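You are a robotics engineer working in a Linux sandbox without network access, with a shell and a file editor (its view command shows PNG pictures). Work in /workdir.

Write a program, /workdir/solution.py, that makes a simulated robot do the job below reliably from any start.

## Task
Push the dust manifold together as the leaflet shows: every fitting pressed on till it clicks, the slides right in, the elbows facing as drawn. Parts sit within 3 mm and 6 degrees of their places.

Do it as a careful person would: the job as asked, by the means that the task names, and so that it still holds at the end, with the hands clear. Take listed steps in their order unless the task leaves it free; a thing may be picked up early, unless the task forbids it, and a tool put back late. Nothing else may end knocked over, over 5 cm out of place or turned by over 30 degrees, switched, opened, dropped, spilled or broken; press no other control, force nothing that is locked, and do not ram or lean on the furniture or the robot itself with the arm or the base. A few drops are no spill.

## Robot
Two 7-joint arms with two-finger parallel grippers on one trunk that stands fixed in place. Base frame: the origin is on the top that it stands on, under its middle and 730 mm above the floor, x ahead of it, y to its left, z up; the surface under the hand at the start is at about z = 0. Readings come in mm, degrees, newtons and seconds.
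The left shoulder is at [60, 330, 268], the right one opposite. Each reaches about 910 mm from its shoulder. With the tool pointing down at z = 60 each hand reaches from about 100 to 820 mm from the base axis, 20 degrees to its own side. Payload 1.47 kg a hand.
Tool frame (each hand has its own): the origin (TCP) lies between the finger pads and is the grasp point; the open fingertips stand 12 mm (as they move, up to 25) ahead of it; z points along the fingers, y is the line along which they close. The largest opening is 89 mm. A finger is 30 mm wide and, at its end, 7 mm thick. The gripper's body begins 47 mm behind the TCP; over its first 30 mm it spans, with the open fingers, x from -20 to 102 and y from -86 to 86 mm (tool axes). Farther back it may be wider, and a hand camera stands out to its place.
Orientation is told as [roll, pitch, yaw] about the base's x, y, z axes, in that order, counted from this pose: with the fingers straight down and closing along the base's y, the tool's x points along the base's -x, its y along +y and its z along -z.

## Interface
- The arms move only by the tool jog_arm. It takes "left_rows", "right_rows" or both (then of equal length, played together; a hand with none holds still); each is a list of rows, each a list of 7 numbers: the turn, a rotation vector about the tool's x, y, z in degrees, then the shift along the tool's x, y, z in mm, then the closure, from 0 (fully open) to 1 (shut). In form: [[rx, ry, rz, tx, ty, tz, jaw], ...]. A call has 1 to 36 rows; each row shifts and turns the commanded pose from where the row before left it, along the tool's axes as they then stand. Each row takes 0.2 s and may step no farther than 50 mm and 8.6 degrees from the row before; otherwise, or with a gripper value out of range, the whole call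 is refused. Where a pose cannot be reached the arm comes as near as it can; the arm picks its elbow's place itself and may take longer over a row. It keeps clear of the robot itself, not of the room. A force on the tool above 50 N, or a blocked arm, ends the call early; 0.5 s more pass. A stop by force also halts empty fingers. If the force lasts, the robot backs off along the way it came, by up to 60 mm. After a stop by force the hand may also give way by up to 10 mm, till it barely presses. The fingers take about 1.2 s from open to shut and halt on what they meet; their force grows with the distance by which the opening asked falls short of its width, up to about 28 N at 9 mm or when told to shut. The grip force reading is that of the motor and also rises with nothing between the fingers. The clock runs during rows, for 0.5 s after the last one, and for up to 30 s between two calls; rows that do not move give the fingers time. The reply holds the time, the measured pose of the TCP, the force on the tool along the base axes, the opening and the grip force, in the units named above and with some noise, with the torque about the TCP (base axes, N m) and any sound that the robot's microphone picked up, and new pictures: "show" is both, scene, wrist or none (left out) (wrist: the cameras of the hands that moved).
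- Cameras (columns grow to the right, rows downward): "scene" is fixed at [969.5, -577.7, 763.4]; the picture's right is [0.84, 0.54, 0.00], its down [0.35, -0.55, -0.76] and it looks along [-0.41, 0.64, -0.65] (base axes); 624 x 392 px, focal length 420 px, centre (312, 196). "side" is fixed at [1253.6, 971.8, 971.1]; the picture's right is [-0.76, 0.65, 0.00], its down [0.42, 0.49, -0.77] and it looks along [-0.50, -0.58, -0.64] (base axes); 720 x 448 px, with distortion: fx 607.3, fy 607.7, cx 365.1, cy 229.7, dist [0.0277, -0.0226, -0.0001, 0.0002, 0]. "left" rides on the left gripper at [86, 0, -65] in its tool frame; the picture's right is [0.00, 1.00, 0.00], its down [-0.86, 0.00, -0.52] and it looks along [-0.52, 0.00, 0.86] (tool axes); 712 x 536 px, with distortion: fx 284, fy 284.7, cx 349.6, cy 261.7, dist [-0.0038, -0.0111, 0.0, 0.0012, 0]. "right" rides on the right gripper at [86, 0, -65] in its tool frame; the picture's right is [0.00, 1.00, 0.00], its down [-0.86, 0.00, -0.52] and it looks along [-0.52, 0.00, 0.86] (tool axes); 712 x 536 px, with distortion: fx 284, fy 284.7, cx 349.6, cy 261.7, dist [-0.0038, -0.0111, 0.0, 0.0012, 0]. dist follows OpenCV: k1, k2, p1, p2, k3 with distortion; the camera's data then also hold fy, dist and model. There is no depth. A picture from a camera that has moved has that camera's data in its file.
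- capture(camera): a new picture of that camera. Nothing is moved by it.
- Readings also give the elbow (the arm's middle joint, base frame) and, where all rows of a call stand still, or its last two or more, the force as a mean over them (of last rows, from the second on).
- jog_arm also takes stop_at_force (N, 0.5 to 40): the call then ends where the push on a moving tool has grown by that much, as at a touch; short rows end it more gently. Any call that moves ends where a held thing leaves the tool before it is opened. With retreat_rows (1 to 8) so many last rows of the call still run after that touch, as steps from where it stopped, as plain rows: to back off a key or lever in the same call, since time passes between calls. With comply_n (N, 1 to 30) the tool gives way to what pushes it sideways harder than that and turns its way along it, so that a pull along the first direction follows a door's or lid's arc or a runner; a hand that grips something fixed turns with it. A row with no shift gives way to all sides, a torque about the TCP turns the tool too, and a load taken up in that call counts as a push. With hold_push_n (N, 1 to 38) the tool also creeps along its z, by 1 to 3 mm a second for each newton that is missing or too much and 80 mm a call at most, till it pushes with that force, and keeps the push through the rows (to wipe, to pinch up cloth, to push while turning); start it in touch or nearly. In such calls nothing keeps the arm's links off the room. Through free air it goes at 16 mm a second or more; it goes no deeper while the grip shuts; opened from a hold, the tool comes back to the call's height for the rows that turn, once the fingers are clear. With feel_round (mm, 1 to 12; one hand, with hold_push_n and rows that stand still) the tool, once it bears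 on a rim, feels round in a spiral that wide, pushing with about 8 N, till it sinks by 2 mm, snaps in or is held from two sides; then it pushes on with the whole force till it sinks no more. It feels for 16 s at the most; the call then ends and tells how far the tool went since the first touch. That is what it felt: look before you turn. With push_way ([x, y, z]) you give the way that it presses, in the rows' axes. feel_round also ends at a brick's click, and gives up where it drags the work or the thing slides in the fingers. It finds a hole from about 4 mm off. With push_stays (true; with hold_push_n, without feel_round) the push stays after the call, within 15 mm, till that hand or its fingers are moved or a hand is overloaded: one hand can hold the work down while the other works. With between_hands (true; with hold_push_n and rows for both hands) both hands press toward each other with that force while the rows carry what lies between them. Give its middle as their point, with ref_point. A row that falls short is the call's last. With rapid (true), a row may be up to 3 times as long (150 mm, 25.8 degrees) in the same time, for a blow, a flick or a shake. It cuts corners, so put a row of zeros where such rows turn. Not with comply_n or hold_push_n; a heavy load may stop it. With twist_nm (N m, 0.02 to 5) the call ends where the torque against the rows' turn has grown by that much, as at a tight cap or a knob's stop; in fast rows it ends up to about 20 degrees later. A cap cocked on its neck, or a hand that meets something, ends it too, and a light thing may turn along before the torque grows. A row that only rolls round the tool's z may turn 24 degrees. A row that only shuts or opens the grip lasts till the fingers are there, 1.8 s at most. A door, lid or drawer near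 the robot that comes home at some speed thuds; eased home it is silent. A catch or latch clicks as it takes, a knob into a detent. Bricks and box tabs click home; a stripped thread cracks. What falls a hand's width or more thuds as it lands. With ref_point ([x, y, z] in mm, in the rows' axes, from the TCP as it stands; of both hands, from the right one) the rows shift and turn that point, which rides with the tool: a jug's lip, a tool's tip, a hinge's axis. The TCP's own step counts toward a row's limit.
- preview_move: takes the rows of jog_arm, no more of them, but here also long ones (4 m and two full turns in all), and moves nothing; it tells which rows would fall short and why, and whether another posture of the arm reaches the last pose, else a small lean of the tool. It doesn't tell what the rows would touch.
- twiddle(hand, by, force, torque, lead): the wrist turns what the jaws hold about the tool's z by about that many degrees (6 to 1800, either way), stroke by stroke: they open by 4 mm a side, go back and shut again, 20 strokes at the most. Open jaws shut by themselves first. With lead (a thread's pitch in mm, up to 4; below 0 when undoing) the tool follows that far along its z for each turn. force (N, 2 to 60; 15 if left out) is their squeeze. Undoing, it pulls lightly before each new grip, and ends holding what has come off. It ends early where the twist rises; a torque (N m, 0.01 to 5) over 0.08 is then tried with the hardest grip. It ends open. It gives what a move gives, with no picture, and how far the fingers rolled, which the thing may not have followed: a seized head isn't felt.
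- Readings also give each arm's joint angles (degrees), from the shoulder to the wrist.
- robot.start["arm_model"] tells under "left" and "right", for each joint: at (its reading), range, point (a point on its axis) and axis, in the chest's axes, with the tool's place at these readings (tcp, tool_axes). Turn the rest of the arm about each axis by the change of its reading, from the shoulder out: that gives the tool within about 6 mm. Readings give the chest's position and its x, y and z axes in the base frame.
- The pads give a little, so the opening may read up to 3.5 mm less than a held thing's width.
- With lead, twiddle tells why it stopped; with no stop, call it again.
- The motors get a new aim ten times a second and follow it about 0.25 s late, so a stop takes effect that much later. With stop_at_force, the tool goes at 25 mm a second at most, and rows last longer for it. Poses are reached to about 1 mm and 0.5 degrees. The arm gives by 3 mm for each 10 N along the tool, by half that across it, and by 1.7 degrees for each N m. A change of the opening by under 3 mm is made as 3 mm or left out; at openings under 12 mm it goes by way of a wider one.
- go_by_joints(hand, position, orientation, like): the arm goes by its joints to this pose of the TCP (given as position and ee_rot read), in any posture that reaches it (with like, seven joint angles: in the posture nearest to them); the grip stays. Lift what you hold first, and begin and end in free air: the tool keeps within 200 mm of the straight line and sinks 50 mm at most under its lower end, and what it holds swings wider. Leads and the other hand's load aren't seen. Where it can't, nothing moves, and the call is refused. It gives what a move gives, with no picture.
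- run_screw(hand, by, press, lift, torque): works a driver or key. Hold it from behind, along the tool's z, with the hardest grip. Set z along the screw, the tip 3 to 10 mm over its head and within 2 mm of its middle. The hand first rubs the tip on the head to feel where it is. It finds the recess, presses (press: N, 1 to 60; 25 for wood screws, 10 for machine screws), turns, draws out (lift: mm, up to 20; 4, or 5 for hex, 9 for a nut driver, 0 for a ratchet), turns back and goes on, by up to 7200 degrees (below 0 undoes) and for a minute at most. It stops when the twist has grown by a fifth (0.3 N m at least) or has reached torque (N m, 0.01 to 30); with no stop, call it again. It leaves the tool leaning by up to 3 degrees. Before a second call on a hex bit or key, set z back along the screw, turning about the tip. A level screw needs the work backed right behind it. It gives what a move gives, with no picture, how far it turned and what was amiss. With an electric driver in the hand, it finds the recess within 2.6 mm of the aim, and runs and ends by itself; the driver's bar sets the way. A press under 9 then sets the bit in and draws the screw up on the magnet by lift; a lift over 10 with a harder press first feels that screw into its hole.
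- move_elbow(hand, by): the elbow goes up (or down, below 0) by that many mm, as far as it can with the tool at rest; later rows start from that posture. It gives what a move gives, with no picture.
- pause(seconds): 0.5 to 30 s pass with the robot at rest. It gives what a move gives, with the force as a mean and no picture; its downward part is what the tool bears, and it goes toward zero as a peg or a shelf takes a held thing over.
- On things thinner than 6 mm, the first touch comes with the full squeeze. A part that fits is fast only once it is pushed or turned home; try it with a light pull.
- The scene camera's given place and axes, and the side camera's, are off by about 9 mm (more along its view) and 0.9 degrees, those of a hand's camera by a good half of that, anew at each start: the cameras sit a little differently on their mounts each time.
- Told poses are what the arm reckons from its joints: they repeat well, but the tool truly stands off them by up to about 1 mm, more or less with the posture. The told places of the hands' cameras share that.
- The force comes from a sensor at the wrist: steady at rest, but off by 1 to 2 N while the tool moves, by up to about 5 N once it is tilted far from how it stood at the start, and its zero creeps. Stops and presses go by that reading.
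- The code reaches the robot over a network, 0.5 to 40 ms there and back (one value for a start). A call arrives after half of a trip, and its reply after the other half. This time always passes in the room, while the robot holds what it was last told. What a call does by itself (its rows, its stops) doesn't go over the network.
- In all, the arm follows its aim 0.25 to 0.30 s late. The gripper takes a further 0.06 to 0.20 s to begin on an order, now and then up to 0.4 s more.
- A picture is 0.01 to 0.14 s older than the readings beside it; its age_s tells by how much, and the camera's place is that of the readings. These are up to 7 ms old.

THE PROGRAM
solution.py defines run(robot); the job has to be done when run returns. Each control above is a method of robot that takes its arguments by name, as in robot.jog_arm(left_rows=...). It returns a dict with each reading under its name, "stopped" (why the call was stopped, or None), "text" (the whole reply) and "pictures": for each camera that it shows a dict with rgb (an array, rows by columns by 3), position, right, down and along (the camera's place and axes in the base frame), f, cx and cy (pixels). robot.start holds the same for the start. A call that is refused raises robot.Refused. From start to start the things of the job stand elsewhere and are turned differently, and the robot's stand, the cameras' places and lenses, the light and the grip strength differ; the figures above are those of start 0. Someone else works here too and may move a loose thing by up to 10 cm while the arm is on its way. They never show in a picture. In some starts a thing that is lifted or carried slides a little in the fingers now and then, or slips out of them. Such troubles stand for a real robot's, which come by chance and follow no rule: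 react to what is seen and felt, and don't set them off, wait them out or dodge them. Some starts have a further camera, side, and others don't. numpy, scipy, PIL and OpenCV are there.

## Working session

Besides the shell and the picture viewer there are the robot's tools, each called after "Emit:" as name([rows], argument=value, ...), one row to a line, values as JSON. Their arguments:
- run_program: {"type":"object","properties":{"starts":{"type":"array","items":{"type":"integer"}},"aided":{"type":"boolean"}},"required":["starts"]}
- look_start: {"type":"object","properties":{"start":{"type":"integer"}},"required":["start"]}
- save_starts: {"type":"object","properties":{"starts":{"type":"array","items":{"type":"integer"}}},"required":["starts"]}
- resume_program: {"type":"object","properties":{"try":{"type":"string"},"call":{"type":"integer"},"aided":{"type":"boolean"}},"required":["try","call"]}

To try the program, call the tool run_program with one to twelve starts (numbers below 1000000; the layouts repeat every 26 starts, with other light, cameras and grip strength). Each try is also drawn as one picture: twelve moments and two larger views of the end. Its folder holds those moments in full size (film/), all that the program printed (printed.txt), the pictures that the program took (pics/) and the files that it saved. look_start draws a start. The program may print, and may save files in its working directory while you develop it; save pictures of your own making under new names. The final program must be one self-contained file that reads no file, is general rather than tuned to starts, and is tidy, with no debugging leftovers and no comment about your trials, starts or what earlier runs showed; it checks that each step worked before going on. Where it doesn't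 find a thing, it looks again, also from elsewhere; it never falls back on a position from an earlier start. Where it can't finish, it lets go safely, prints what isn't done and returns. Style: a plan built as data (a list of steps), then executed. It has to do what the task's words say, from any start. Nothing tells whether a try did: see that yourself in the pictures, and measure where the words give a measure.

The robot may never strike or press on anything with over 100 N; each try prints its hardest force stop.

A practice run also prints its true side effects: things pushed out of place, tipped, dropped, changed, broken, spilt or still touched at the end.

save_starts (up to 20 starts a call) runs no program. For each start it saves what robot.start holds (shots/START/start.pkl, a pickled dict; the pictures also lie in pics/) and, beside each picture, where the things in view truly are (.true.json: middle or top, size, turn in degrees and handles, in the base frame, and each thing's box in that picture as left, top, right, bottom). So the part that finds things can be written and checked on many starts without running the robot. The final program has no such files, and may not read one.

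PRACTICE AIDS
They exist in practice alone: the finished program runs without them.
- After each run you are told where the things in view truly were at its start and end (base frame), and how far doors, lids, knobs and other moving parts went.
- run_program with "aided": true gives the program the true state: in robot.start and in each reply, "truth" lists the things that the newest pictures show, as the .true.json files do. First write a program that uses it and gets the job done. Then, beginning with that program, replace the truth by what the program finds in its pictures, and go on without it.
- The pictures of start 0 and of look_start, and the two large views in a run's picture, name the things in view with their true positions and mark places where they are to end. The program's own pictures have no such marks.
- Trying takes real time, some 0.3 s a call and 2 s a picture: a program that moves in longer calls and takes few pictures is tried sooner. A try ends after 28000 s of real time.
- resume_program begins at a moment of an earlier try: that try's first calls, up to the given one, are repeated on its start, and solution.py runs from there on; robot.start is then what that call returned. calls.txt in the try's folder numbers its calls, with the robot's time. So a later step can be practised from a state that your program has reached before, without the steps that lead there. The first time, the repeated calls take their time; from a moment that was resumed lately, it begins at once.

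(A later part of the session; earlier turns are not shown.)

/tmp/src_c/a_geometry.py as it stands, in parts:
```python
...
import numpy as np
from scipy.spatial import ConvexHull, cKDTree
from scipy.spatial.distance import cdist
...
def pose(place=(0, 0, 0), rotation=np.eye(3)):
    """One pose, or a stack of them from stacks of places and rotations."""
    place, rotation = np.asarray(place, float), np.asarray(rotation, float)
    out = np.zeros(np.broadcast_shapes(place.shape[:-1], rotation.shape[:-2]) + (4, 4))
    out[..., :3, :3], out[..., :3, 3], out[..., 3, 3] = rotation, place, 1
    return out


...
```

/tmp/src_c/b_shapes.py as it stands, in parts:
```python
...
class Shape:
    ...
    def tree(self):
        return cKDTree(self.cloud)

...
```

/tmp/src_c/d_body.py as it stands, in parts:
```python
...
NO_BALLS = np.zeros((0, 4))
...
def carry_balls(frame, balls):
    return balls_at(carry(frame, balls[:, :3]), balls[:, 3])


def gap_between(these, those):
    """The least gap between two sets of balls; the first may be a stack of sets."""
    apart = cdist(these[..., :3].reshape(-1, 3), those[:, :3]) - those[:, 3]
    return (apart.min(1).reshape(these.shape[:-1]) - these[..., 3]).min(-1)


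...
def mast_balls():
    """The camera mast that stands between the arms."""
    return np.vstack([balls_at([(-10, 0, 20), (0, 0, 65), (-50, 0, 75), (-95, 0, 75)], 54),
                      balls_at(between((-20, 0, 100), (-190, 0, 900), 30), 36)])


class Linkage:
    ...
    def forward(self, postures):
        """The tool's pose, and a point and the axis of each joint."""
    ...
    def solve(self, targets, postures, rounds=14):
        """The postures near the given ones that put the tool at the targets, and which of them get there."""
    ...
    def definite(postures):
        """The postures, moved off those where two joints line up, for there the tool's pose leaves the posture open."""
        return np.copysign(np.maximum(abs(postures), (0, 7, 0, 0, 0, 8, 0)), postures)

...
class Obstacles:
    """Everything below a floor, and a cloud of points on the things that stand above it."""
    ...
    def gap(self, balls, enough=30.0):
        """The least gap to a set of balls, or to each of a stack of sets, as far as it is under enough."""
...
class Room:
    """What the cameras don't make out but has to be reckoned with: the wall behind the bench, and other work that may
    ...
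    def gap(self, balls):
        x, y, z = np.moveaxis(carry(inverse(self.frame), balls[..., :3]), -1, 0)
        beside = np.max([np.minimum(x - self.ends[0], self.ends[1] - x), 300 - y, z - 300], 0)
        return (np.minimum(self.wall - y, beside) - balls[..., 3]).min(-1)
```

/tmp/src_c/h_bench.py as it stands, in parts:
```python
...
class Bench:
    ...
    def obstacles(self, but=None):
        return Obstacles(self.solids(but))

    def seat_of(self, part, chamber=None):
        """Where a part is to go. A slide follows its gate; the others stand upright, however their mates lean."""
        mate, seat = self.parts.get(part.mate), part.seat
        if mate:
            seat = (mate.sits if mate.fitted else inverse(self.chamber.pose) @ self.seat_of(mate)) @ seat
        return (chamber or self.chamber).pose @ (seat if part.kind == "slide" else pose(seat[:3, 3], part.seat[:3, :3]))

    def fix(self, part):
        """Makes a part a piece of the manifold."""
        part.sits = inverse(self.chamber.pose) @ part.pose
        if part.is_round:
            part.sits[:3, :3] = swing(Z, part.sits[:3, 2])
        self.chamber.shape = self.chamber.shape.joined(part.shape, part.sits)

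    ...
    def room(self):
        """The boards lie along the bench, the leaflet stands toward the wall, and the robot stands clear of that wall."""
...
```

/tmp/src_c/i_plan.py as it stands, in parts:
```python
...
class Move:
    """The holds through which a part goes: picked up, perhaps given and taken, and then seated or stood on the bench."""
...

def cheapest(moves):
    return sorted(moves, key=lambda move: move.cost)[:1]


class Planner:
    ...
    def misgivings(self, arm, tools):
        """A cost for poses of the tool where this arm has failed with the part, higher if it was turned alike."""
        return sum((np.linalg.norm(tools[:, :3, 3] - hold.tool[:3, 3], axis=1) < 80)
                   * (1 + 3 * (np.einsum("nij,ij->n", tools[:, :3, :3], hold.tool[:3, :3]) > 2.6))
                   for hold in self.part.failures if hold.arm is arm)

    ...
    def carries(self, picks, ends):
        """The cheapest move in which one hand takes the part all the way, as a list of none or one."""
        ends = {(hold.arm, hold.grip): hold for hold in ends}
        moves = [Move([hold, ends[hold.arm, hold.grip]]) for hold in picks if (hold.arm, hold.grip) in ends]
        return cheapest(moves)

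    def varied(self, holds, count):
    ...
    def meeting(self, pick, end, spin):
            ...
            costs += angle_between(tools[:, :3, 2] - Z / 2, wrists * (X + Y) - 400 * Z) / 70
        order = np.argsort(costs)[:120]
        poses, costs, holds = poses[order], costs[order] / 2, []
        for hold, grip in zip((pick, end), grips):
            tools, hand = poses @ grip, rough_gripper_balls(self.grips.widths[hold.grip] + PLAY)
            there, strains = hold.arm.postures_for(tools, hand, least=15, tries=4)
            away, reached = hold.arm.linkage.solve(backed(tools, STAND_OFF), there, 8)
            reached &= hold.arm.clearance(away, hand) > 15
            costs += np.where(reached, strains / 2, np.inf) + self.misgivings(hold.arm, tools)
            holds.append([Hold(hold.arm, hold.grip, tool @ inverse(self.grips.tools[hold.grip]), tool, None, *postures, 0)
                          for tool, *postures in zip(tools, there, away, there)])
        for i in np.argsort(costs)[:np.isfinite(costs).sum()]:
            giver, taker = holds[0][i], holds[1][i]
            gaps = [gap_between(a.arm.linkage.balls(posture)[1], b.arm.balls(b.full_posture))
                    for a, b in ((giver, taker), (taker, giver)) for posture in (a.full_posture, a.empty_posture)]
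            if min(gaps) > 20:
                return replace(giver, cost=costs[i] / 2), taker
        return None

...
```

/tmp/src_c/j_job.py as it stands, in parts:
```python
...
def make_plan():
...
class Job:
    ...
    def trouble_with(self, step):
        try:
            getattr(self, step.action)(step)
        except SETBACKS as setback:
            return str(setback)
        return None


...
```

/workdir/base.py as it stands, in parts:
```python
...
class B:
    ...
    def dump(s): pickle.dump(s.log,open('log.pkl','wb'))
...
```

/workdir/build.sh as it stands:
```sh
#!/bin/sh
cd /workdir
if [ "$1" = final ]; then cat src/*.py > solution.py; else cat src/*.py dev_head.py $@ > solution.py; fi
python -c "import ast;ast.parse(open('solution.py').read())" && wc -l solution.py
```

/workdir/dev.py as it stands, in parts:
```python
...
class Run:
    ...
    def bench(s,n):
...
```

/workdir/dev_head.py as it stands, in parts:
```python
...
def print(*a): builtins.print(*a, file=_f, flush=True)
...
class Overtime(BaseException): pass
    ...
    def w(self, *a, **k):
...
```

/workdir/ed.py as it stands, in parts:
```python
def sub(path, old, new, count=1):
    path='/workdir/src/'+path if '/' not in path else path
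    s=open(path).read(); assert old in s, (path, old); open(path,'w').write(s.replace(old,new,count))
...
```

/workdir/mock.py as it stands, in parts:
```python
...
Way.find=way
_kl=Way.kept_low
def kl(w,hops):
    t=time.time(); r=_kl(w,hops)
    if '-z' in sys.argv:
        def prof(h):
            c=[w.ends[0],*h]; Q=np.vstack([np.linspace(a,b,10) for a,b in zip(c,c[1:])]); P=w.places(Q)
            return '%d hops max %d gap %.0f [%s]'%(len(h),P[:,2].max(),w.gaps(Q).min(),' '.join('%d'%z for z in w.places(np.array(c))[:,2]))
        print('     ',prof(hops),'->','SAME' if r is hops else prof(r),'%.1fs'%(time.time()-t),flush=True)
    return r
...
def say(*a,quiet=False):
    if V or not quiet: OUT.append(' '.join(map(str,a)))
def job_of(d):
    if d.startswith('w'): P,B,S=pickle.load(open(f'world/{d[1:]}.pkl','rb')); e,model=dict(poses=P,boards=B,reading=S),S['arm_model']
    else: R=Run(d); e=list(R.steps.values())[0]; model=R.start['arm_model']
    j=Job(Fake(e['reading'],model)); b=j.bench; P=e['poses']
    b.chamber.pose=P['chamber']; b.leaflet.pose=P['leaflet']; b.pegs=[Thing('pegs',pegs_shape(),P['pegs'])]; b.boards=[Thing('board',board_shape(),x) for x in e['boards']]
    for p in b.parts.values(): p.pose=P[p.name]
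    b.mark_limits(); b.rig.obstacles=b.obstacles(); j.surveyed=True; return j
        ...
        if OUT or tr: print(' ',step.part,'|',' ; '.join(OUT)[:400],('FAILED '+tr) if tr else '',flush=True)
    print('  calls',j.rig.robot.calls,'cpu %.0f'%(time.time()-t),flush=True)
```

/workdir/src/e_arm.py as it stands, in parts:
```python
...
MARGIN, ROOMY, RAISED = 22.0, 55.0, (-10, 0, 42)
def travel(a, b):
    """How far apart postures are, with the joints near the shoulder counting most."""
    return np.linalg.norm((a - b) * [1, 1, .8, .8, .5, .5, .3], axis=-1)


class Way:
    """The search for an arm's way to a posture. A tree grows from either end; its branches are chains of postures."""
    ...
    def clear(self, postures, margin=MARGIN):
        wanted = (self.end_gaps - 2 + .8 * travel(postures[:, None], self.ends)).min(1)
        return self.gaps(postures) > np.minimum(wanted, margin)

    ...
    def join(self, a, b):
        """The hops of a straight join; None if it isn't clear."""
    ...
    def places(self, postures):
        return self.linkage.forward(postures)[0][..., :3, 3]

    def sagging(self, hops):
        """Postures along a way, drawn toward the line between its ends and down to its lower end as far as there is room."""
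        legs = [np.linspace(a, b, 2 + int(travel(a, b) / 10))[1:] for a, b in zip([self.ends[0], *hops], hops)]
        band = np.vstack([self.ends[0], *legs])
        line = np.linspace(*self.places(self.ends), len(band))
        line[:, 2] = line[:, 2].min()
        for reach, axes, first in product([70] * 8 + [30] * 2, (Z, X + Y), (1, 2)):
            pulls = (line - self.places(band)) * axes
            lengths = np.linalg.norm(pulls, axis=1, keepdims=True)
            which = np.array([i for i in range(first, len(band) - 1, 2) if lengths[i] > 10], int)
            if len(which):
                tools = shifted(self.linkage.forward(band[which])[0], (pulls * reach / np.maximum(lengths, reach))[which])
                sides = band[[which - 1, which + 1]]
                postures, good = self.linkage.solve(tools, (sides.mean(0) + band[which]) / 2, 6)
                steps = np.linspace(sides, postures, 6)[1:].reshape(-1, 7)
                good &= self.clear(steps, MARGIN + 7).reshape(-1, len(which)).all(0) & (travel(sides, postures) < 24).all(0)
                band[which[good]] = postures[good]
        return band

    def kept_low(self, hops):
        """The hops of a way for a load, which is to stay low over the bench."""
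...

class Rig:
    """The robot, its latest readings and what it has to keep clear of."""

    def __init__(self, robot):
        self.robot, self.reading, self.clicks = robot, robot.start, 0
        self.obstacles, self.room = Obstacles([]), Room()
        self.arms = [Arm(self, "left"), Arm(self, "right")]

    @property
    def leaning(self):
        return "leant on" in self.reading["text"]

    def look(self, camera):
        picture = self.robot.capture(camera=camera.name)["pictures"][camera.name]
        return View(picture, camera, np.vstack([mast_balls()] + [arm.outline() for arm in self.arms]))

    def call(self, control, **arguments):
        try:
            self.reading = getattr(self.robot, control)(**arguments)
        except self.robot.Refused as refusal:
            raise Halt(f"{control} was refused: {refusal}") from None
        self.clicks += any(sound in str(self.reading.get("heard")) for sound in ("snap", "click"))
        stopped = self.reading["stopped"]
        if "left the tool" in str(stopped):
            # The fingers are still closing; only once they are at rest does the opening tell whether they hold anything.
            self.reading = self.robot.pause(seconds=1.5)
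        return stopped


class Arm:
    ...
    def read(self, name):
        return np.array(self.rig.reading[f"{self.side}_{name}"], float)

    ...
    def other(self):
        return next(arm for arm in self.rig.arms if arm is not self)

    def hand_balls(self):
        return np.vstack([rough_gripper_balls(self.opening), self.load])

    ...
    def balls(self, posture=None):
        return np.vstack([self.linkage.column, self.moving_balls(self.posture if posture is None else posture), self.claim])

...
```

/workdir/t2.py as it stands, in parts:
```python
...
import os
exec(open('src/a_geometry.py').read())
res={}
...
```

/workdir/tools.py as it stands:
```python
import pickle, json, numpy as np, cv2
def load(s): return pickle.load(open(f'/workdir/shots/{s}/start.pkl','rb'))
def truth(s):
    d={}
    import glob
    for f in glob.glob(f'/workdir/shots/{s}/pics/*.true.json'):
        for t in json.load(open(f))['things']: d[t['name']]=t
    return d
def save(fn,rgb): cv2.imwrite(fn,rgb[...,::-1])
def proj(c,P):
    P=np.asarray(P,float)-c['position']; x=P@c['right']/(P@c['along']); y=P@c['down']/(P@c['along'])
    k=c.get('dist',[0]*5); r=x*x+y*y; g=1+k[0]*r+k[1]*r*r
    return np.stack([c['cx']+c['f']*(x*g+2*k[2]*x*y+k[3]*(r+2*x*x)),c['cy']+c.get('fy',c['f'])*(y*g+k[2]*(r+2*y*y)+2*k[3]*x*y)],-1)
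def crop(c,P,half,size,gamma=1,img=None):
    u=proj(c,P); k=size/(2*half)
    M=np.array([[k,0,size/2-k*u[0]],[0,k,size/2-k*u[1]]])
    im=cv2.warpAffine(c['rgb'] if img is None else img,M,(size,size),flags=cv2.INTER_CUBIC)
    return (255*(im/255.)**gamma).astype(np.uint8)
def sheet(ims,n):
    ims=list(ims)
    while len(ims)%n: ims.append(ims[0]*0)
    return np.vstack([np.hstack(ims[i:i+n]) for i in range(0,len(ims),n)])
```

```bash
cd /workdir && export OMP_NUM_THREADS=1 OPENBLAS_NUM_THREADS=1 && cat > t78.py <<'E'
# collect loaded ways from mock runs for quick replays
import sys; runs=sys.argv[2:]; name=sys.argv[1]; sys.argv=sys.argv[:1]
import mock; from mock import *
CASES=[]
def kl(w,hops):
    a=w.arm
    CASES.append(dict(run=cur,side=a.side,reading={k:v for k,v in a.rig.reading.items()},cloud=a.rig.obstacles.tree.data.copy(),floor=a.rig.obstacles.floor,room=(a.rig.room.frame,a.rig.room.wall,a.rig.room.ends),
        load=a.load,bounds=[x.linkage.bounds.copy() for x in a.rig.arms],goal=w.ends[1],hops=hops,trail=list(a.trail),part=step.part))
    return hops
Way.kept_low=kl
for cur in runs:
    j=job_of(cur)
    for step in make_plan()[1:]:
        p=j.bench.parts.get(step.part)
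        tr=j.trouble_with(step)
        if tr and p: p.pose=j.bench.seat_of(p); j.bench.fix(p); j.bench.last_seen=[]
pickle.dump(CASES,open(f'/tmp/{name}.pkl','wb'))
E
(python t78.py casesA 042_start189 040_start206 041_start185 > /tmp/a.txt 2>&1 &); time python t78.py casesB 040_start204 041_start183 042_start187; sleep 20; cat /tmp/a.txt; ls -la /tmp/cases*
```

```text
-rw-r--r-- 1 agent agent 95952289 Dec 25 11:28 /tmp/casesB.pkl
real	3m14.743s
user	3m2.746s
sys	0m2.357s
```

```bash
cd /workdir && export OMP_NUM_THREADS=1 OPENBLAS_NUM_THREADS=1 && sleep 45; ls -la /tmp/cases*; cat > t79.py <<'E'
from dev import *
import sys
def load(names=('casesA','casesB')):
    out=[]; rigs={}
    for n in names:
        for c in pickle.load(open(f'/tmp/{n}.pkl','rb')):
            out.append(c)
    return out
RIGS={}
def way_of(c):
    if c['run'] not in RIGS:
        class R: start=c['reading']
        RIGS[c['run']]=Rig(R)
    rig=RIGS[c['run']]; rig.reading=c['reading']; o=Obstacles([]); o.floor=c['floor']; o.tree=cKDTree(c['cloud'],balanced_tree=False,compact_nodes=False); rig.obstacles=o; rig.room=Room(*c['room'])
    for a,b in zip(rig.arms,c['bounds']): a.linkage.bounds=b; a.load=NO_BALLS
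    a=next(a for a in rig.arms if a.side==c['side']); a.load=c['load']; a.trail=c['trail']
    return Way(a,c['goal'])
def stats(w,h):
    c=[w.ends[0],*h]; Q=np.vstack([np.linspace(a,b,2+int(travel(a,b)/2)) for a,b in zip(c,c[1:])]); P=w.places(Q)
    return len(h),P[:,2].max(),P[:,2].mean(),w.gaps(Q).min(),w.places(np.array(c))[:,2]
if __name__=='__main__':
    C=load(); T=[]; same=0
    for i,c in enumerate(C):
        if len(sys.argv)>1 and sys.argv[1]!='-v' and str(i) not in sys.argv: continue
        w=way_of(c); t=time.time(); r=w.kept_low(c['hops']); t=time.time()-t; a,b=stats(w,c['hops']),stats(w,r); T.append([*a[:3],*b[:3],max(a[4][[0,-1]]),t]); same+=r is c['hops']
        if r is c['hops'] or b[1]>max(a[4][[0,-1]])+70 or len(sys.argv)>1:
            band=w.sagging(c['hops'])
            print(i,c['run'][9:],c['part'],a[4].astype(int),'->','SAME' if r is c['hops'] else b[4].astype(int),'gap %.0f'%b[3])
            if len(sys.argv)>1: print('    z',w.places(band)[:,2].astype(int),'\n    q2',band[:,1].astype(int),'\n    q6',band[:,5].astype(int),'\n    gap',w.gaps(band).astype(int))
    print(len(T),'same',same,'hops,max,mean before / after, ends, time',np.mean(T,0))
E
python t79.py
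```

```text
-rw-r--r-- 1 agent agent 98845107 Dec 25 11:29 /tmp/casesA.pkl
-rw-r--r-- 1 agent agent 95952289 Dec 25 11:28 /tmp/casesB.pkl
2 189 blue gate [112 242 165] -> SAME gap 24
3 189 yellow gate [111 151 292 169] -> SAME gap 23
6 189 yellow slide [114 202 162] -> SAME gap 9
10 189 medium riser [ 98 206 264  98] -> SAME gap 3
11 189 medium riser [102 239 250 259 266 275 286 300 220] -> SAME gap 25
13 189 small elbow [111 346 618 544 472 403 340 284 234 193 161] -> SAME gap 30
14 189 small elbow [126 141 170 268 438 535 626 422 213] -> SAME gap 30
15 189 medium elbow [120 320 288 268 258 261 131] -> [120 233 288 232 188 131] gap 25
17 189 large elbow [118 277 477 376 284 205 171 142] -> SAME gap 17
22 206 blue gate [111 151 165] -> SAME gap 30
26 206 yellow slide [111 417 615 541 341 160] -> SAME gap 22
30 206 large riser [112 159 238 251 283 344 183 427 235] -> SAME gap 14
47 185 medium riser [ 111  233  369  519  716  885  962 1030 1018  976  967  930  880  821  757  692  632  540  419  322  252  206] -> SAME gap 23
54 185 large elbow [200 223 250 281 315 352 392 434 479 269] -> SAME gap 30
55 204 adaptor [119 132 146 162 180 198 218 239 261 131] -> SAME gap 23
56 204 adaptor [142 272 235 225 197 198] -> SAME gap 30
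65 204 medium riser [114 150 200 216 226 238 198] -> SAME gap 27
67 204 large riser [115 161 211 262 316 372 430 488 546 365 214] -> [115 142 171 199 225 246 262 322 277 225 214] gap 27
68 204 small elbow [107 142 192 272 192] -> SAME gap 25
72 204 large elbow [136 329 289] -> SAME gap 22
76 183 yellow gate [110 123 164] -> SAME gap 24
102 187 large riser [119 359 643 574 506 442 383 332 290 257 234] -> [119 149 299 266 234 278 310 267 234] gap 30
103 187 small elbow [115 287 555 445 345 196] -> [115 115 147 158 355 356 311 175 196] gap 22
106 187 large elbow [110 208 273 347 427 467 507 546 584 620 653 372 114] -> [110 110 110 152 182 217 407 447 416 394 373 245 114] gap 27
108 same 19 hops,max,mean before / after, ends, time [  4.65 275.14 206.5    4.67 244.58 188.47 190.64   0.27]
```

```bash
cd /workdir && export OMP_NUM_THREADS=1 OPENBLAS_NUM_THREADS=1 && python t79.py 2 3 11 13 14 17 22 26 47 54 55 68 72 106
```

```text
2 189 blue gate [112 242 165] -> SAME gap 24
    z [112 112 142 146 112 112 141 134 164 213 199 183 165] 
    q2 [ 2  4  3  5 12 16 17 21 24 27 40 46 52] 
    q6 [42 42 48 50 46 48 54 54 61 70 75 77 78] 
    gap [30 30 30 30 30 30 30 30 30 30 30 27 30]
3 189 yellow gate [111 151 292 169] -> SAME gap 23
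    z [111 151 185 220 225 222 200 169] 
    q2 [18 14  9  3  0 -2  0  3] 
    q6 [58 64 66 68 67 64 63 61] 
    gap [30 30 22 30 30 30 30 30]
11 189 medium riser [102 239 250 259 266 275 286 300 220] -> SAME gap 25
    z [102 169 169 173 177 180 153 156 129 162 166 200 245 250 256 233 230 220] 
    q2 [ 4 -1 -2  8 11 14 19 22 28 29 32 34 34 38 41 46 50 57] 
    q6 [61 72 71 73 74 74 71 72 69 74 74 77 80 79 78 75 74 74] 
    gap [25 29 30 30 30 30 30 30 30 30 29 30 30 30 30 30 30 30]
13 189 small elbow [111 346 618 544 472 403 340 284 234 193 161] -> SAME gap 30
    z [111 111 176 271 378 304 262 263 270 214 234 163 161] 
    q2 [ 37  28  14   1 -13 -11  -9 -10  -6   9   3  17  22] 
    q6 [35 14  1 -2 -8 -3  6 21 36 44 57 61 71] 
    gap [30 30 30 30 30 30 30 30 30 30 30 30 30]
14 189 small elbow [126 141 170 268 438 535 626 422 213] -> SAME gap 30
    z [126 132 126 126 126 159 141 168 198 219 206 198 206 195 202 206 216 212 217 213] 
    q2 [43 39 40 39 39 32 38 30 18 17 17 18 18 22 24 27 28 32 36 43] 
    q6 [-70 -64 -55 -47 -39 -31 -23 -18 -16  -6   4  17  27  35  44  52  55  60  68  77] 
    gap [30 30 30 30 30 30 30 30 30 30 30 30 30 30 30 30 30 30 30 30]
17 189 large elbow [118 277 477 376 284 205 171 142] -> SAME gap 17
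    z [118 121 177 204 267 286 276 328 254 213 175 171 142] 
    q2 [ 17  19   3  -4 -12  -9   0   2   8  12  27  29  32] 
    q6 [69 59 50 38 32 45 54 72 70 72 80 87 89] 
    gap [16 21 30 30 30 30 29 30 30 30 30 30 30]
22 206 blue gate [111 151 165] -> SAME gap 30
    z [111 111 111 154 156 159 162 165] 
    q2 [15 11 15  1  1  2 10 10] 
    q6 [46 44 46 50 51 51 54 54] 
    gap [30 30 30 30 30 30 30 30]
26 206 yellow slide [111 417 615 541 341 160] -> SAME gap 22
    z [111 111 111 112 111 122 147 197 272 381 551 603 615 619 617 608 522 440 411 297 177 185 171 181 190 160] 
    q2 [-52 -53 -50 -49 -47 -43 -41 -40 -39 -36 -28 -24 -18 -16 -14 -12 -12  -9  -6   1  15  12  12  10  11  16] 
    q6 [ 40  35  27  19   7  -6 -13 -12  -8   0  19  22  17  15  14  12   5  18  19  31  43  35  30  17   3  -5] 
    gap [30 30 30 30 30 30 30 30 30 30 30 30 28 26 26 28 30 30 30 30 30 30 30 30 30 21]
47 185 medium riser [ 111  233  369  519  716  885  962 1030 1018  976  967  930  880  821  757  692  632  540  419  322  252  206] -> SAME gap 23
    z [ 111  111  163  168  229  303  449  619  686  806  885  923  962  998 1030 1027 1018 1001  946  905  897  860  780  621  487  382  352  270  200  197  209  228  222  214  222  226  206] 
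    q2 [  9   1 -12  -7 -15 -15 -16 -18 -17 -12  -7  -6  -5  -6  -7   0   0  -6 -17 -23 -23 -24 -24 -28 -35 -36 -30 -21  -9  -5   1   5  13  24  30  38  47] 
    q6 [-47 -37 -34 -29 -29 -29 -37 -50 -43 -53 -53 -46 -39 -26 -14 -14 -15  -9   1  10  16  28  31  24  22  18  20  15  17  32  48  62  72  83  92 101 107] 
    gap [30 29 30 30 30 30 30 30 30 30 30 30 30 30 30 30 30 30 30 30 30 29 30 30 29 30 30 30 29 30 30 30 30 30 30 30 30]
54 185 large elbow [200 223 250 281 315 352 392 434 479 269] -> SAME gap 30
    z [200 200 200 200 200 200 200 294 269 275 272 311 280 291 264 269] 
    q2 [36 31 26 21 17 15 14  1  0  4  8 13 19 23 27 31] 
    q6 [118 112 107 100  93  89  85  83  71  73  76  83  83  84  80  81] 
    gap [30 30 30 30 30 30 30 30 30 30 30 30 30 30 30 30]
55 204 adaptor [119 132 146 162 180 198 218 239 261 131] -> SAME gap 23
    z [119 125 132 139 146 154 162 171 180 189 168 138 148 128 119 119 121 126 131] 
    q2 [ 3  4  5  3  4  4  5  5  6  6  9 14 15 18 21 23 25 25 25] 
    q6 [70 72 75 76 78 81 83 85 87 90 88 84 87 86 86 87 89 89 90] 
    gap [27 23 30 30 30 30 30 30 30 30 30 30 30 30 30 30 30 30 30]
68 204 small elbow [107 142 192 272 192] -> SAME gap 25
    z [107 107 107 107 162 187 240 258 242 246 219 192] 
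    q2 [11  3  6 15  0  6  7  6  1  4 17 20] 
    q6 [ 43  30  19  10   5   0  -8 -16 -26 -26 -30 -33] 
    gap [30 30 30 30 30 30 30 30 30 30 30 25]
72 204 large elbow [136 329 289] -> SAME gap 22
    z [136 136 136 197 252 275 294 309 321 299 289] 
    q2 [54 44 37 35 27 20 13  6 -1 -4 -6] 
    q6 [58 52 48 59 65 67 69 71 70 68 68] 
    gap [30 30 29 30 30 30 25 30 30 30 30]
106 187 large elbow [110 208 273 347 427 467 507 546 584 620 653 372 114] -> [110 110 110 152 182 217 407 447 416 394 373 245 114] gap 27
    z [110 110 110 110 110 143 169 207 217 327 407 447 416 384 350 373 303 232 206 114] 
    q2 [21 13  5 21 24 27 29 30 35 21 13 11 16 14 19 24 27 29 26 34] 
    q6 [ 46  32  18   8  -4  -6 -13 -19 -29 -23 -21 -26 -41 -61 -88 -88 -75 -63 -43 -32] 
    gap [30 30 30 30 30 30 30 30 30 30 30 30 30 30 30 30 30 30 30 29]
14 same 13 hops,max,mean before / after, ends, time [  7.29 455.48 305.15   7.29 440.75 295.66 185.84   0.39]
```

```bash
cd /workdir && export OMP_NUM_THREADS=1 OPENBLAS_NUM_THREADS=1 && python - <<'E'
s=open('src/e_arm.py').read()
i=s.index('    def sagging(self, hops):'); j=s.index('class Rig:')
s=s[:i]+'''    def below(self, corners):
        """Clear postures that hold the tool as it is turned along a way, but lower and nearer the line between its ends."""
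        band = np.vstack([np.linspace(a, b, 2 + int(travel(a, b) / 12))[:-1] for a, b in zip(corners, corners[1:])])
        tools, line = self.linkage.forward(band)[0], np.linspace(*self.places(self.ends), len(band) + 1)
        found = []
        for share in (0, .5, 1):
            postures, places = band, tools[:, :3, 3] + share * (line[:-1] - tools[:, :3, 3])
            for height in (300, 220, 160, 115, 75, 35, 0):
                places[:, 2] = line[:, 2].min() + height
                postures, reached = self.linkage.solve(pose(places, tools[:, :3, :3]), postures)
                found.append(postures[reached & (places[:, 2] < np.maximum(tools[:, 2, 3], line[:, 2].max()) + 40)])
        found = self.linkage.definite(np.vstack([band, *found]))
        return found[self.clear(found, MARGIN + 5)]

    def kept_low(self, hops):
        """The hops of a way for a load, which is to stay as low over the bench as there is room for."""
        stops, last = np.vstack([self.ends[0], *hops]), len(hops)
        stops, line = np.vstack([stops, self.below(stops)]), np.linspace(*self.places(self.ends), 20)
        lengths, legs = travel(stops[:, None], stops), {(i, i + 1): [hop] for i, hop in enumerate(hops)}
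        near = lengths < 36
        near[tuple(zip(*legs))] = True
        starts, ends = np.nonzero(near)
        places = self.places((stops[starts] + stops[ends]) / 2), self.places(stops)[ends]
        risks = sum(np.maximum(at[:, 2] - line[:, 2].min(), 0) / 80 + cdist(at[:, :2], line[:, :2]).min(1) / 240 for at in places)
        costs = np.zeros_like(lengths)
        costs[near] = (lengths[near] + 8) * (1 + risks)
        for _ in range(80):
            before, chain = dijkstra(costs, indices=0, return_predecessors=True)[1], [last]
            while chain[0]:
                chain.insert(0, before[chain[0]])
            pairs = list(zip(chain, chain[1:]))
            for pair in set(pairs) - set(legs):
                legs[pair] = self.join(*stops[list(pair)])
                costs[pair] *= bool(legs[pair])
            if all(legs[pair] for pair in pairs):
                return [hop for pair in pairs for hop in legs[pair]]
        return hops


'''+s[j:]
open('src/e_arm.py','w').write(s)
s=open('src/a_geometry.py').read()
s=s.replace("from scipy.spatial import ConvexHull","from scipy.sparse.csgraph import dijkstra\nfrom scipy.spatial import ConvexHull")
open('src/a_geometry.py','w').write(s)
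s=open('t79.py').read()
s=s.replace("            band=w.sagging(c['hops'])\n","").replace("            if len(sys.argv)>1: print('    z'","            if 0: print('    z'").replace("'gap %.0f'%b[3])","'max %d gap %.0f %.1fs'%(b[1],b[3],t))")
open('t79.py','w').write(s)
E
time python t79.py
```

```text
3 189 yellow gate [111 151 292 169] -> SAME max 292 gap 23 0.3s
5 189 blue slide [115 280 163] -> [115 143 243 163] max 243 gap 16 0.1s
10 189 medium riser [ 98 206 264  98] -> SAME max 264 gap 3 0.4s
15 189 medium elbow [120 320 288 268 258 261 131] -> SAME max 320 gap 27 0.3s
17 189 large elbow [118 277 477 376 284 205 171 142] -> [118 338 262 193 163 142] max 338 gap 17 0.5s
26 206 yellow slide [111 417 615 541 341 160] -> [111 123 111 111 226 381 615 541 222 160] max 619 gap 22 0.2s
30 206 large riser [112 159 238 251 283 344 183 427 235] -> SAME max 427 gap 14 1.0s
33 206 medium elbow [114 314 253 271] -> SAME max 314 gap 25 0.4s
47 185 medium riser [ 111  233  369  519  716  885  962 1030 1018  976  967  930  880  821  757  692  632  540  419  322  252  206] -> [ 111  163  256  369  542  716  801  885  962 1030 1018  976  967  918  851  773  692  586  488  401  331  278  241  218  206] max 1030 gap 28 0.2s
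86 183 small elbow [132 172 180 196 218 247 282 324 371 423 247] -> [132 128 132 218 239 264 292 324 286 247] max 324 gap 30 0.2s
103 187 small elbow [115 287 555 445 345 196] -> [115 115 115 179 298 249 196] max 298 gap 30 0.1s
106 187 large elbow [110 208 273 347 427 467 507 546 584 620 653 372 114] -> [110 110 126 225 315 410 329 251 114] max 410 gap 24 0.2s
108 same 5 hops,max,mean before / after, ends, time [  4.65 275.14 206.5    4.42 227.33 175.26 190.64   0.18]
real	0m24.906s
user	0m23.515s
sys	0m0.687s
```

```bash
cd /workdir && export OMP_NUM_THREADS=1 OPENBLAS_NUM_THREADS=1 && cat > t80.py <<'E'
import sys; sys.argv=sys.argv[:1]
from t79 import *
C=load()
print('travel pct',np.percentile([travel(*way_of(c).ends) for c in C],[10,25,50,75,90,97,100]))
def parts_of(a,q,others):
    tools,links=a.linkage.balls(q[None]); hand=carry_balls(tools,a.hand_balls()); mv=np.concatenate([links,hand],1)
    ap=np.linalg.norm(hand[:,:,None,:3]-links[:,None,11:19,:3],axis=-1)
    return dict(sh=4*a.rig.obstacles.gap(links[:,1:5]),lk=a.rig.obstacles.gap(links[:,5:]),hd=a.rig.obstacles.gap(hand),room=a.rig.room.gap(mv[:,5:]),mast=gap_between(mv,mast_balls()),oth=gap_between(mv,others))
for i in (3,15,17,33,30,47,106,26):
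    c=C[i]; w=way_of(c); n=[0]; j=w.join
    def jj(a,b): n[0]+=1; return j(a,b)
    w.join=jj; r=w.kept_low(c['hops']); st=np.vstack([w.ends[0],*c['hops']]); B=w.below(st)
    print(i,c['part'],c['side'],'joins',n,'nodes',len(B),'travel %.0f'%travel(*w.ends),w.ends.round(),w.places(w.ends).round(),'chamber')
    print('   ',*[' '.join('%s%.0f'%(n,x[0]) for n,x in parts_of(w.arm,w.ends[0]+(w.ends[1]-w.ends[0])*k,w.arm.other.balls()).items() if x[0]<25)+' |' for k in np.linspace(0,1,9)])
E
python t80.py
```

```text
travel pct [ 34.93  50.86  64.67  85.24 102.86 141.94 225.89]
3 yellow gate left joins [108] nodes 38 travel 28 [[ 31.  18.  -4. 113.  17.  58. 153.]
 [ 17.   3.  -5. 123. -15.  61. 123.]] [[474.  68. 112.]
 [500. 289. 169.]] chamber
     | hd22 | hd2 | hd-10 | hd-12 | hd-10 | hd-5 | hd19 |  |
15 medium elbow left joins [127] nodes 76 travel 50 [[   2.   23.  -15.  106.   -5.   59.   10.]
 [   7.   33.    3.   92.   32.   85. -119.]] [[569. 463. 120.]
 [520. 118. 131.]] chamber
     | hd10 | hd-14 | hd-27 | hd-26 | hd-18 | hd-14 | hd9 |  |
17 large elbow left joins [140] nodes 86 travel 71 [[   2.   18.  -19.  112.    5.   70. -109.]
 [  16.   33.   -2.   88.   22.   90.   97.]] [[484. 455. 119.]
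 [510. 121. 142.]] chamber
    hd17 | hd2 | hd-14 | hd-17 | hd-10 | hd-14 | hd-9 | hd-7 |  |
33 medium elbow right joins [124] nodes 90 travel 75 [[ 51.  25.  14. 103.  -5.  53.  34.]
 [  2. -12.  10. 134.  58.  71.  76.]] [[307. 171. 114.]
 [410. -77. 271.]] chamber
     | hd-21 | hd-18 | hd-18 | hd-10 | hd21 |  |  |  |
30 large riser right joins [252] nodes 106 travel 102 [[ 77.  35.  34.  93. -26.  83. 133.]
 [ 45.  13. -47. 128.  87.  85.  44.]] [[ -22.  160.  112.]
 [ 512. -107.  235.]] chamber
    mast14 | oth-17 | hd21 | hd18 | hd7 | hd-22 | hd-8 | hd-10 |  |
47 medium riser left joins [51] nodes 160 travel 150 [[ 27.   9.  22. 133. 150. -47. 125.]
 [ 73.  48. -10.  74. -51. 107. 130.]] [[325. 185. 112.]
 [457. -39. 207.]] chamber
     | hd-13 | hd12 | hd24 |  | hd5 | hd-15 | hd-10 |  |
106 large elbow left joins [21] nodes 120 travel 93 [[   5.   22.  -35.  116.  -12.   47.   68.]
 [  56.   34.  -20.  120.  -41.  -33. -140.]] [[ 488.  625.  110.]
 [ 490. -149.  114.]] chamber
     |  | hd24 |  |  | lk6 hd-3 | lk4 hd-20 | lk7 hd-42 |  |
26 yellow slide right joins [8] nodes 294 travel 226 [[ 167.  -53. -146.   79.  -88.   40.   87.]
 [  44.   16.    3.  115.  128.   -6. -125.]] [[ 817. -238.  111.]
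 [ 507.   44.  161.]] chamber
     |  |  |  |  |  |  |  | hd22 |
```

```bash
cd /workdir && export OMP_NUM_THREADS=1 OPENBLAS_NUM_THREADS=1 && cat > /tmp/e3.py <<'E'
import sys; sys.path.insert(0,'/workdir')
from ed import sub
sub('src/i_plan.py','''def cheapest(moves):''','''def swerve(a, b):
    """A cost for a carry between postures so far apart that the arm has to swing wide with its load."""
    return np.maximum(travel(a, b) - 80, 0) / 70


def cheapest(moves):''')
sub('src/i_plan.py','''        moves = [Move([hold, ends[hold.arm, hold.grip]]) for hold in picks if (hold.arm, hold.grip) in ends]
        return cheapest(moves)
''','''        return cheapest(Move([pick, end], swerve(pick.full_posture, end.full_posture))
                        for pick in picks if (end := ends.get((pick.arm, pick.grip))))
''')
sub('src/i_plan.py','''            costs += np.where(reached, strains / 2, np.inf) + self.misgivings(hold.arm, tools)
''','''            costs += np.where(reached, strains / 2, np.inf) + self.misgivings(hold.arm, tools)
            costs += 2 * swerve(there, hold.full_posture)
''')
s=open('mock.py').read()
s=s.replace("    if '-z' in sys.argv:\n","""    c=[w.ends[0],*r]; P=w.places(np.vstack([np.linspace(a,b,10) for a,b in zip(c,c[1:])])); ZS.append(P[:,2].max())
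    if P[:,2].max()>400: say('HIGH%d'%P[:,2].max())
    if '-z' in sys.argv:
""").replace("_kl=Way.kept_low","ZS=[]\n_kl=Way.kept_low").replace("'cpu %.0f'%(time.time()-t),flush=True)","'cpu %.0f'%(time.time()-t),'zmax %.0f'%np.mean(ZS),flush=True); ZS.clear()")
open('mock.py','w').write(s)
E
python /tmp/e3.py && ./build.sh && set -- $(cat layruns.txt) && (python mock.py $(cat layruns.txt | tr ' ' '\n' | head -13) > /tmp/mA4.txt 2>&1 &) ; timeout 570 python mock.py $(cat layruns.txt | tr ' ' '\n' | tail -13 | head -5) > /tmp/mB4.txt 2>&1; cat /tmp/mA4.txt /tmp/mB4.txt | grep -E "==|calls|HIGH|HALT|FAIL|NONE|NOPRESS|Error|REST"
```

```text
2671 solution.py
== 028_start156 [-35. 167.] [-167.  167.]
  calls 415 cpu 63 zmax 208
== 028_start157 [-83. 167.] [-167.  167.]
  yellow slide | 9.6 REST r14/15 r14/15 
  calls 418 cpu 62 zmax 210
== 028_start158 [-167.  167.] [  0. 167.]
  calls 418 cpu 75 zmax 192
== 028_start159 [-167.  167.] [  1. 167.]
  calls 439 cpu 87 zmax 202
== 031_start160 [-167.  167.] [-167.  167.]
  yellow slide | 7.7 REST r14/22 r14/15 
  calls 445 cpu 66 zmax 219
== 031_start161 [-22. 167.] [-167.  167.]
  calls 438 cpu 60 zmax 218
== 031_start162 [ -9. 167.] [  2. 167.]
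== 036_start169 [-81. 167.] [-167.  167.]
  yellow slide | 7.8 REST r14/26 r14/30 
  calls 440 cpu 103 zmax 204
== 038_start222 [-15. 167.] [ -5. 167.]
  medium elbow | NONE ; NARROW6 ; 4.2 r39/6 r39/65 l50/70 l50/15 
  calls 520 cpu 122 zmax 210
== 036_start171 [-38. 166.] [-167.  167.]
  small riser | NONE ; room True 
  medium elbow | 7.6 l39/26 l39/36 r35/68 r35/21 ; HIGH500 
  calls 457 cpu 81 zmax 230
== 036_start172 [-31. 167.] [-167.  167.]
  calls 460 cpu 92 zmax 202
== 026_start147 [-167.  167.] [ -5. 167.]
  calls 416 cpu 70 zmax 209
```

```bash
cd /workdir && export OMP_NUM_THREADS=1 OPENBLAS_NUM_THREADS=1 && timeout 575 python mock.py $(cat layruns.txt | tr ' ' '\n' | tail -8 | head -6) > /tmp/mC4.txt 2>&1; cat /tmp/mA4.txt | tail -n +30 | grep -E "==|calls|HIGH|HALT|FAIL|NONE|NOPRESS|Error|REST"; grep -E "==|calls|HIGH|HALT|FAIL|NONE|NOPRESS|Error|REST" /tmp/mC4.txt; echo OLD; grep -hE "==|HALT|FAIL|NONE|NOPRESS|Error|REST" /tmp/mA3.txt /tmp/mB3.txt | grep -B1 -v "=="
```

```text
== 031_start161 [-22. 167.] [-167.  167.]
  calls 438 cpu 60 zmax 218
== 031_start162 [ -9. 167.] [  2. 167.]
  calls 459 cpu 88 zmax 213
== 031_start163 [-37. 167.] [-167.  167.]
  medium riser | NONE 
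  calls 508 cpu 76 zmax 234
== 032_start164 [  8. 167.] [-167.  167.]
  calls 469 cpu 81 zmax 216
== 026_start139 [-167.  167.] [-167.  167.]
  calls 476 cpu 77 zmax 211
== 037_start192 [-30. 167.] [-167.  167.]
  blue slide | 4.4 REST r14/12 r14/0 
  medium elbow | 4.0 l39/5 l39/65 r35/41 r35/0 ; HIGH422 
  calls 438 cpu 70 zmax 217
== 032_start167 [-78. 167.] [-167.  167.]
  medium elbow | 6.0 l35/19 l35/40 r39/58 r39/30 ; HIGH521 
  calls 406 cpu 51 zmax 235
== 032_start168 [ -4. 167.] [  0. 166.]
== 037_start174 [-167.  167.] [-167.  167.]
  calls 367 cpu 48 zmax 219
== 037_start175 [-166.  166.] [-167.  167.]
  yellow slide | 9.5 REST r14/15 r14/15 
  small elbow | 16.8 l32/29 l32/53 r28/53 r28/60 ; HIGH505 
  calls 434 cpu 67 zmax 235
== 038_start176 [-81. 167.] [-167.  167.]
  calls 403 cpu 70 zmax 214
== 038_start177 [-66. 167.] [-167.  167.]
  calls 440 cpu 75 zmax 225
== 038_start178 [  3. 167.] [-167.  167.]
  calls 437 cpu 73 zmax 211
== 026_start153 [-31. 167.] [-167.  167.]
  calls 464 cpu 89 zmax 217
OLD
== 028_start157 [-83. 167.] [-167.  167.]
  yellow slide | 9.2 REST r14/15 r14/15 
--
== 031_start160 [-167.  167.] [-167.  167.]
  yellow slide | 7.5 REST r14/22 r14/15 
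--
== 031_start163 [-37. 167.] [-167.  167.]
  medium riser | NONE 
--
== 037_start192 [-30. 167.] [-167.  167.]
  blue slide | 4.4 REST r14/12 r14/0 
--
== 036_start169 [-81. 167.] [-167.  167.]
  yellow slide | 7.6 REST r14/26 r14/30 
== 038_start222 [-15. 167.] [ -5. 167.]
  medium elbow | NONE ; NARROW6 ; 4.2 r39/6 r39/65 l50/70 l50/15 
== 036_start171 [-38. 166.] [-167.  167.]
  small riser | NONE ; room True 
--
== 037_start175 [-166.  166.] [-167.  167.]
  yellow slide | 9.5 REST r14/15 r14/15 
```

```bash
cd /workdir && sleep 60; tail -n 4 /tmp/mA4.txt; ps aux | grep "mock.py" | grep -v grep | wc -l; ./build.sh
```

```text
  small elbow | NARROW8 ; 6.4 l28/10 l28/62 r32/57 r32/0 
  medium elbow | 4.9 l39/19 l39/45 r35/52 r35/21 
  large elbow | 4.6 l47/23 l47/44 r43/59 r43/15 
  calls 443 cpu 68 zmax 212
0
2671 solution.py
```

Emit:
run_program(starts=[215,193,197,205])

```text
start 215: the program ran to its end; ended at 1569 s after 1060 calls; force stops 0; side effects: none; picture: runs/043_start215/film.png
truly, at the start (base frame, mm): dust manifold chamber middle [514.0, 253.0, 39.0], turned -166.0 degrees; red gate slide middle [607.0, -8.0, 20.0], turned 83.0 degrees; yellow gate slide middle [595.0, -166.0, 20.0], turned -86.0 degrees; blue gate slide middle [650.0, -92.0, 20.0], turned -104.0 degrees; red blast gate middle [493.0, -79.0, 31.0], turned 83.0 degrees; large riser pipe middle [388.0, 497.0, 31.0], turned -66.0 degrees; large pipe elbow middle [472.0, 482.0, 29.0], turned 0.0 degrees; yellow blast gate middle [470.0, 65.0, 27.0], turned -40.0 degrees; medium riser pipe middle [501.0, 371.0, 18.0], turned -62.0 degrees; medium pipe elbow middle [588.0, 479.0, 26.0], turned -32.0 degrees; blue blast gate middle [463.0, -176.0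, 31.0], turned -71.0 degrees; small riser pipe middle [539.0, 606.0, 23.0], turned -22.0 degrees; small pipe elbow middle [687.0, 612.0, 16.0], turned -154.0 degrees; green blanking cap middle [390.0, 37.0, 19.0], turned -101.0 degrees; vacuum hose adaptor middle [352.0, -115.0, 31.0], turned -117.0 degrees; manifold leaflet middle [222.0, 290.0, 133.0], turned 90.0 degrees
truly, at the end (base frame, mm): dust manifold chamber middle [514.0, 253.0, 39.0], turned -166.0 degrees; red gate slide middle [599.0, 330.0, 93.0], turned -167.0 degrees; yellow gate slide middle [496.0, 305.0, 93.0], turned -166.0 degrees; blue gate slide middle [399.0, 282.0, 93.0], turned -166.0 degrees; red blast gate middle [601.0, 317.0, 85.0], turned -167.0 degrees; large riser pipe middle [601.0, 317.0, 134.0], turned 122.0 degrees; large pipe elbow middle [607.0, 319.0, 195.0], turned -165.0 degrees; yellow blast gate middle [499.0, 292.0, 85.0], turned -167.0 degrees; medium riser pipe middle [499.0, 292.0, 127.0], turned 134.0 degrees; medium pipe elbow middle [498.0, 298.0, 176.0], turned -166.0 degrees; blue blast gate middle [402.0, 269.0, 85.0], turned -166.0 degrees; small riser pipe middle [402.0, 269.0, 119.0], turned 13.0 degrees; small pipe elbow middle [396.0, 267.0, 157.0], turned -166.0 degrees; green blanking cap middle [575.0, 214.0, 73.0], turned -15.0 degrees; vacuum hose adaptor middle [468.0, 188.0, 96.0], turned -92.0 degrees

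start 193: the program ran to its end; ended at 1363 s after 1041 calls; force stops 0; side effects: none; picture: runs/043_start193/film.png
truly, at the start (base frame, mm): dust manifold chamber middle [541.0, 286.0, 39.0], turned 173.0 degrees; red gate slide middle [661.0, 69.0, 20.0], turned 87.0 degrees; yellow gate slide middle [664.0, -119.0, 20.0], turned 10.0 degrees; blue gate slide middle [668.0, -19.0, 20.0], turned -154.0 degrees; red blast gate middle [553.0, -10.0, 31.0], turned 87.0 degrees; large riser pipe middle [617.0, 687.0, 31.0], turned -89.0 degrees; large pipe elbow middle [525.0, 617.0, 30.0], turned 62.0 degrees; yellow blast gate middle [496.0, 84.0, 31.0], turned 72.0 degrees; medium riser pipe middle [471.0, 491.0, 27.0], turned -173.0 degrees; medium pipe elbow middle [531.0, 436.0, 17.0], turned -132.0 degrees; blue blast gate middle [599.0, -97.0, 31.0], turned 45.0 degrees; small riser pipe middle [420.0, 468.0, 23.0], turned 98.0 degrees; small pipe elbow middle [668.0, 616.0, 23.0], turned -116.0 degrees; green blanking cap middle [423.0, 66.0, 19.0], turned 25.0 degrees; vacuum hose adaptor middle [465.0, -12.0, 31.0], turned 79.0 degrees; blast gate board middle [558.0, -10.0, 5.0], turned 87.0 degrees
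truly, at the end (base frame, mm): dust manifold chamber middle [541.0, 286.0, 39.0], turned 173.0 degrees; red gate slide middle [646.0, 328.0, 93.0], turned 173.0 degrees; yellow gate slide middle [543.0, 341.0, 93.0], turned 173.0 degrees; blue gate slide middle [443.0, 354.0, 93.0], turned 173.0 degrees; red blast gate middle [645.0, 315.0, 85.0], turned 173.0 degrees; large riser pipe middle [645.0, 315.0, 134.0], turned -97.0 degrees; large pipe elbow middle [651.0, 314.0, 195.0], turned 171.0 degrees; yellow blast gate middle [541.0, 328.0, 85.0], turned 173.0 degrees; medium riser pipe middle [541.0, 328.0, 127.0], turned 78.0 degrees; medium pipe elbow middle [542.0, 334.0, 176.0], turned 173.0 degrees; blue blast gate middle [442.0, 340.0, 85.0], turned 173.0 degrees; small riser pipe middle [442.0, 340.0, 119.0], turned 113.0 degrees; small pipe elbow middle [436.0, 341.0, 157.0], turned 176.0 degrees; green blanking cap middle [584.0, 228.0, 73.0], turned 72.0 degrees; vacuum hose adaptor middle [475.0, 242.0, 96.0], turned -52.0 degrees

start 197: the program ran to its end; ended at 1583 s after 1069 calls; force stops 0; side effects: none; picture: runs/043_start197/film.png
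truly, at the start (base frame, mm): dust manifold chamber middle [460.0, 130.0, 39.0], turned 90.0 degrees; red gate slide middle [619.0, -84.0, 20.0], turned 114.0 degrees; yellow gate slide middle [673.0, -271.0, 17.0], turned -82.0 degrees; blue gate slide middle [575.0, -165.0, 20.0], turned 8.0 degrees; red blast gate middle [477.0, -152.0, 31.0], turned 91.0 degrees; large riser pipe middle [623.0, 454.0, 31.0], turned 125.0 degrees; large pipe elbow middle [458.0, 500.0, 29.0], turned 88.0 degrees; yellow blast gate middle [498.0, -77.0, 31.0], turned 90.0 degrees; medium riser pipe middle [361.0, 347.0, 26.0], turned 171.0 degrees; medium pipe elbow middle [505.0, 349.0, 26.0], turned -73.0 degrees; blue blast gate middle [439.0, -338.0, 21.0], turned -171.0 degrees; small riser pipe middle [470.0, 312.0, 19.0], turned -156.0 degrees; small pipe elbow middle [575.0, 559.0, 23.0], turned 27.0 degrees; green blanking cap middle [398.0, -101.0, 19.0], turned 90.0 degrees; vacuum hose adaptor middle [368.0, -172.0, 31.0], turned 131.0 degrees; manifold leaflet middle [218.0, 97.0, 133.0], turned 89.0 degrees
truly, at the end (base frame, mm): dust manifold chamber middle [460.0, 130.0, 39.0], turned 90.0 degrees; red gate slide middle [515.0, 30.0, 93.0], turned 90.0 degrees; yellow gate slide middle [515.0, 135.0, 93.0], turned 89.0 degrees; blue gate slide middle [516.0, 235.0, 93.0], turned 90.0 degrees; red blast gate middle [502.0, 30.0, 85.0], turned 90.0 degrees; large riser pipe middle [502.0, 30.0, 134.0], turned -119.0 degrees; large pipe elbow middle [502.0, 24.0, 195.0], turned 90.0 degrees; yellow blast gate middle [502.0, 135.0, 85.0], turned 89.0 degrees; medium riser pipe middle [502.0, 135.0, 127.0], turned -30.0 degrees; medium pipe elbow middle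 [508.0, 135.0, 176.0], turned 89.0 degrees; blue blast gate middle [502.0, 235.0, 85.0], turned 89.0 degrees; small riser pipe middle [502.0, 235.0, 119.0], turned -76.0 degrees; small pipe elbow middle [502.0, 241.0, 157.0], turned 89.0 degrees; green blanking cap middle [408.0, 80.0, 73.0], turned 180.0 degrees; vacuum hose adaptor middle [408.0, 190.0, 96.0], turned 74.0 degrees

start 205: the program ran to its end; ended at 1611 s after 1043 calls; force stops 0; side effects: none; picture: runs/043_start205/film.png
truly, at the start (base frame, mm): dust manifold chamber middle [436.0, -2.0, 39.0], turned 118.0 degrees; red gate slide middle [360.0, -204.0, 20.0], turned 45.0 degrees; yellow gate slide middle [228.0, -334.0, 20.0], turned 111.0 degrees; blue gate slide middle [295.0, -278.0, 20.0], turned 175.0 degrees; red blast gate middle [33.0, -191.0, 27.0], turned -5.0 degrees; large riser pipe middle [511.0, 283.0, 31.0], turned 130.0 degrees; large pipe elbow middle [563.0, 214.0, 29.0], turned -21.0 degrees; yellow blast gate middle [273.0, -175.0, 31.0], turned 75.0 degrees; medium riser pipe middle [728.0, 152.0, 27.0], turned -33.0 degrees; medium pipe elbow middle [614.0, 98.0, 26.0], turned -33.0 degrees; blue blast gate middle [140.0, -270.0, 31.0], turned 43.0 degrees; small riser pipe middle [664.0, 366.0, 24.0], turned 134.0 degrees; small pipe elbow middle [823.0, 292.0, 14.0], turned 105.0 degrees; green blanking cap middle [221.0, -83.0, 19.0], turned 18.0 degrees; vacuum hose adaptor middle [112.0, -126.0, 31.0], turned -39.0 degrees; manifold leaflet middle [209.0, 212.0, 133.0], turned 50.0 degrees
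truly, at the end (base frame, mm): dust manifold chamber middle [436.0, -2.0, 39.0], turned 118.0 degrees; red gate slide middle [532.0, -65.0, 93.0], turned 118.0 degrees; yellow gate slide middle [483.0, 27.0, 93.0], turned 118.0 degrees; blue gate slide middle [437.0, 117.0, 93.0], turned 117.0 degrees; red blast gate middle [520.0, -71.0, 85.0], turned 118.0 degrees; large riser pipe middle [520.0, -71.0, 134.0], turned -17.0 degrees; large pipe elbow middle [523.0, -77.0, 195.0], turned 117.0 degrees; yellow blast gate middle [471.0, 22.0, 85.0], turned 118.0 degrees; medium riser pipe middle [471.0, 22.0, 127.0], turned -163.0 degrees; medium pipe elbow middle [476.0, 24.0, 176.0], turned 118.0 degrees; blue blast gate middle [425.0, 110.0, 85.0], turned 118.0 degrees; small riser pipe middle [425.0, 110.0, 119.0], turned 92.0 degrees; small pipe elbow middle [422.0, 115.0, 157.0], turned 117.0 degrees; green blanking cap middle [413.0, -71.0, 73.0], turned 116.0 degrees; vacuum hose adaptor middle [362.0, 27.0, 96.0], turned -92.0 degrees
```

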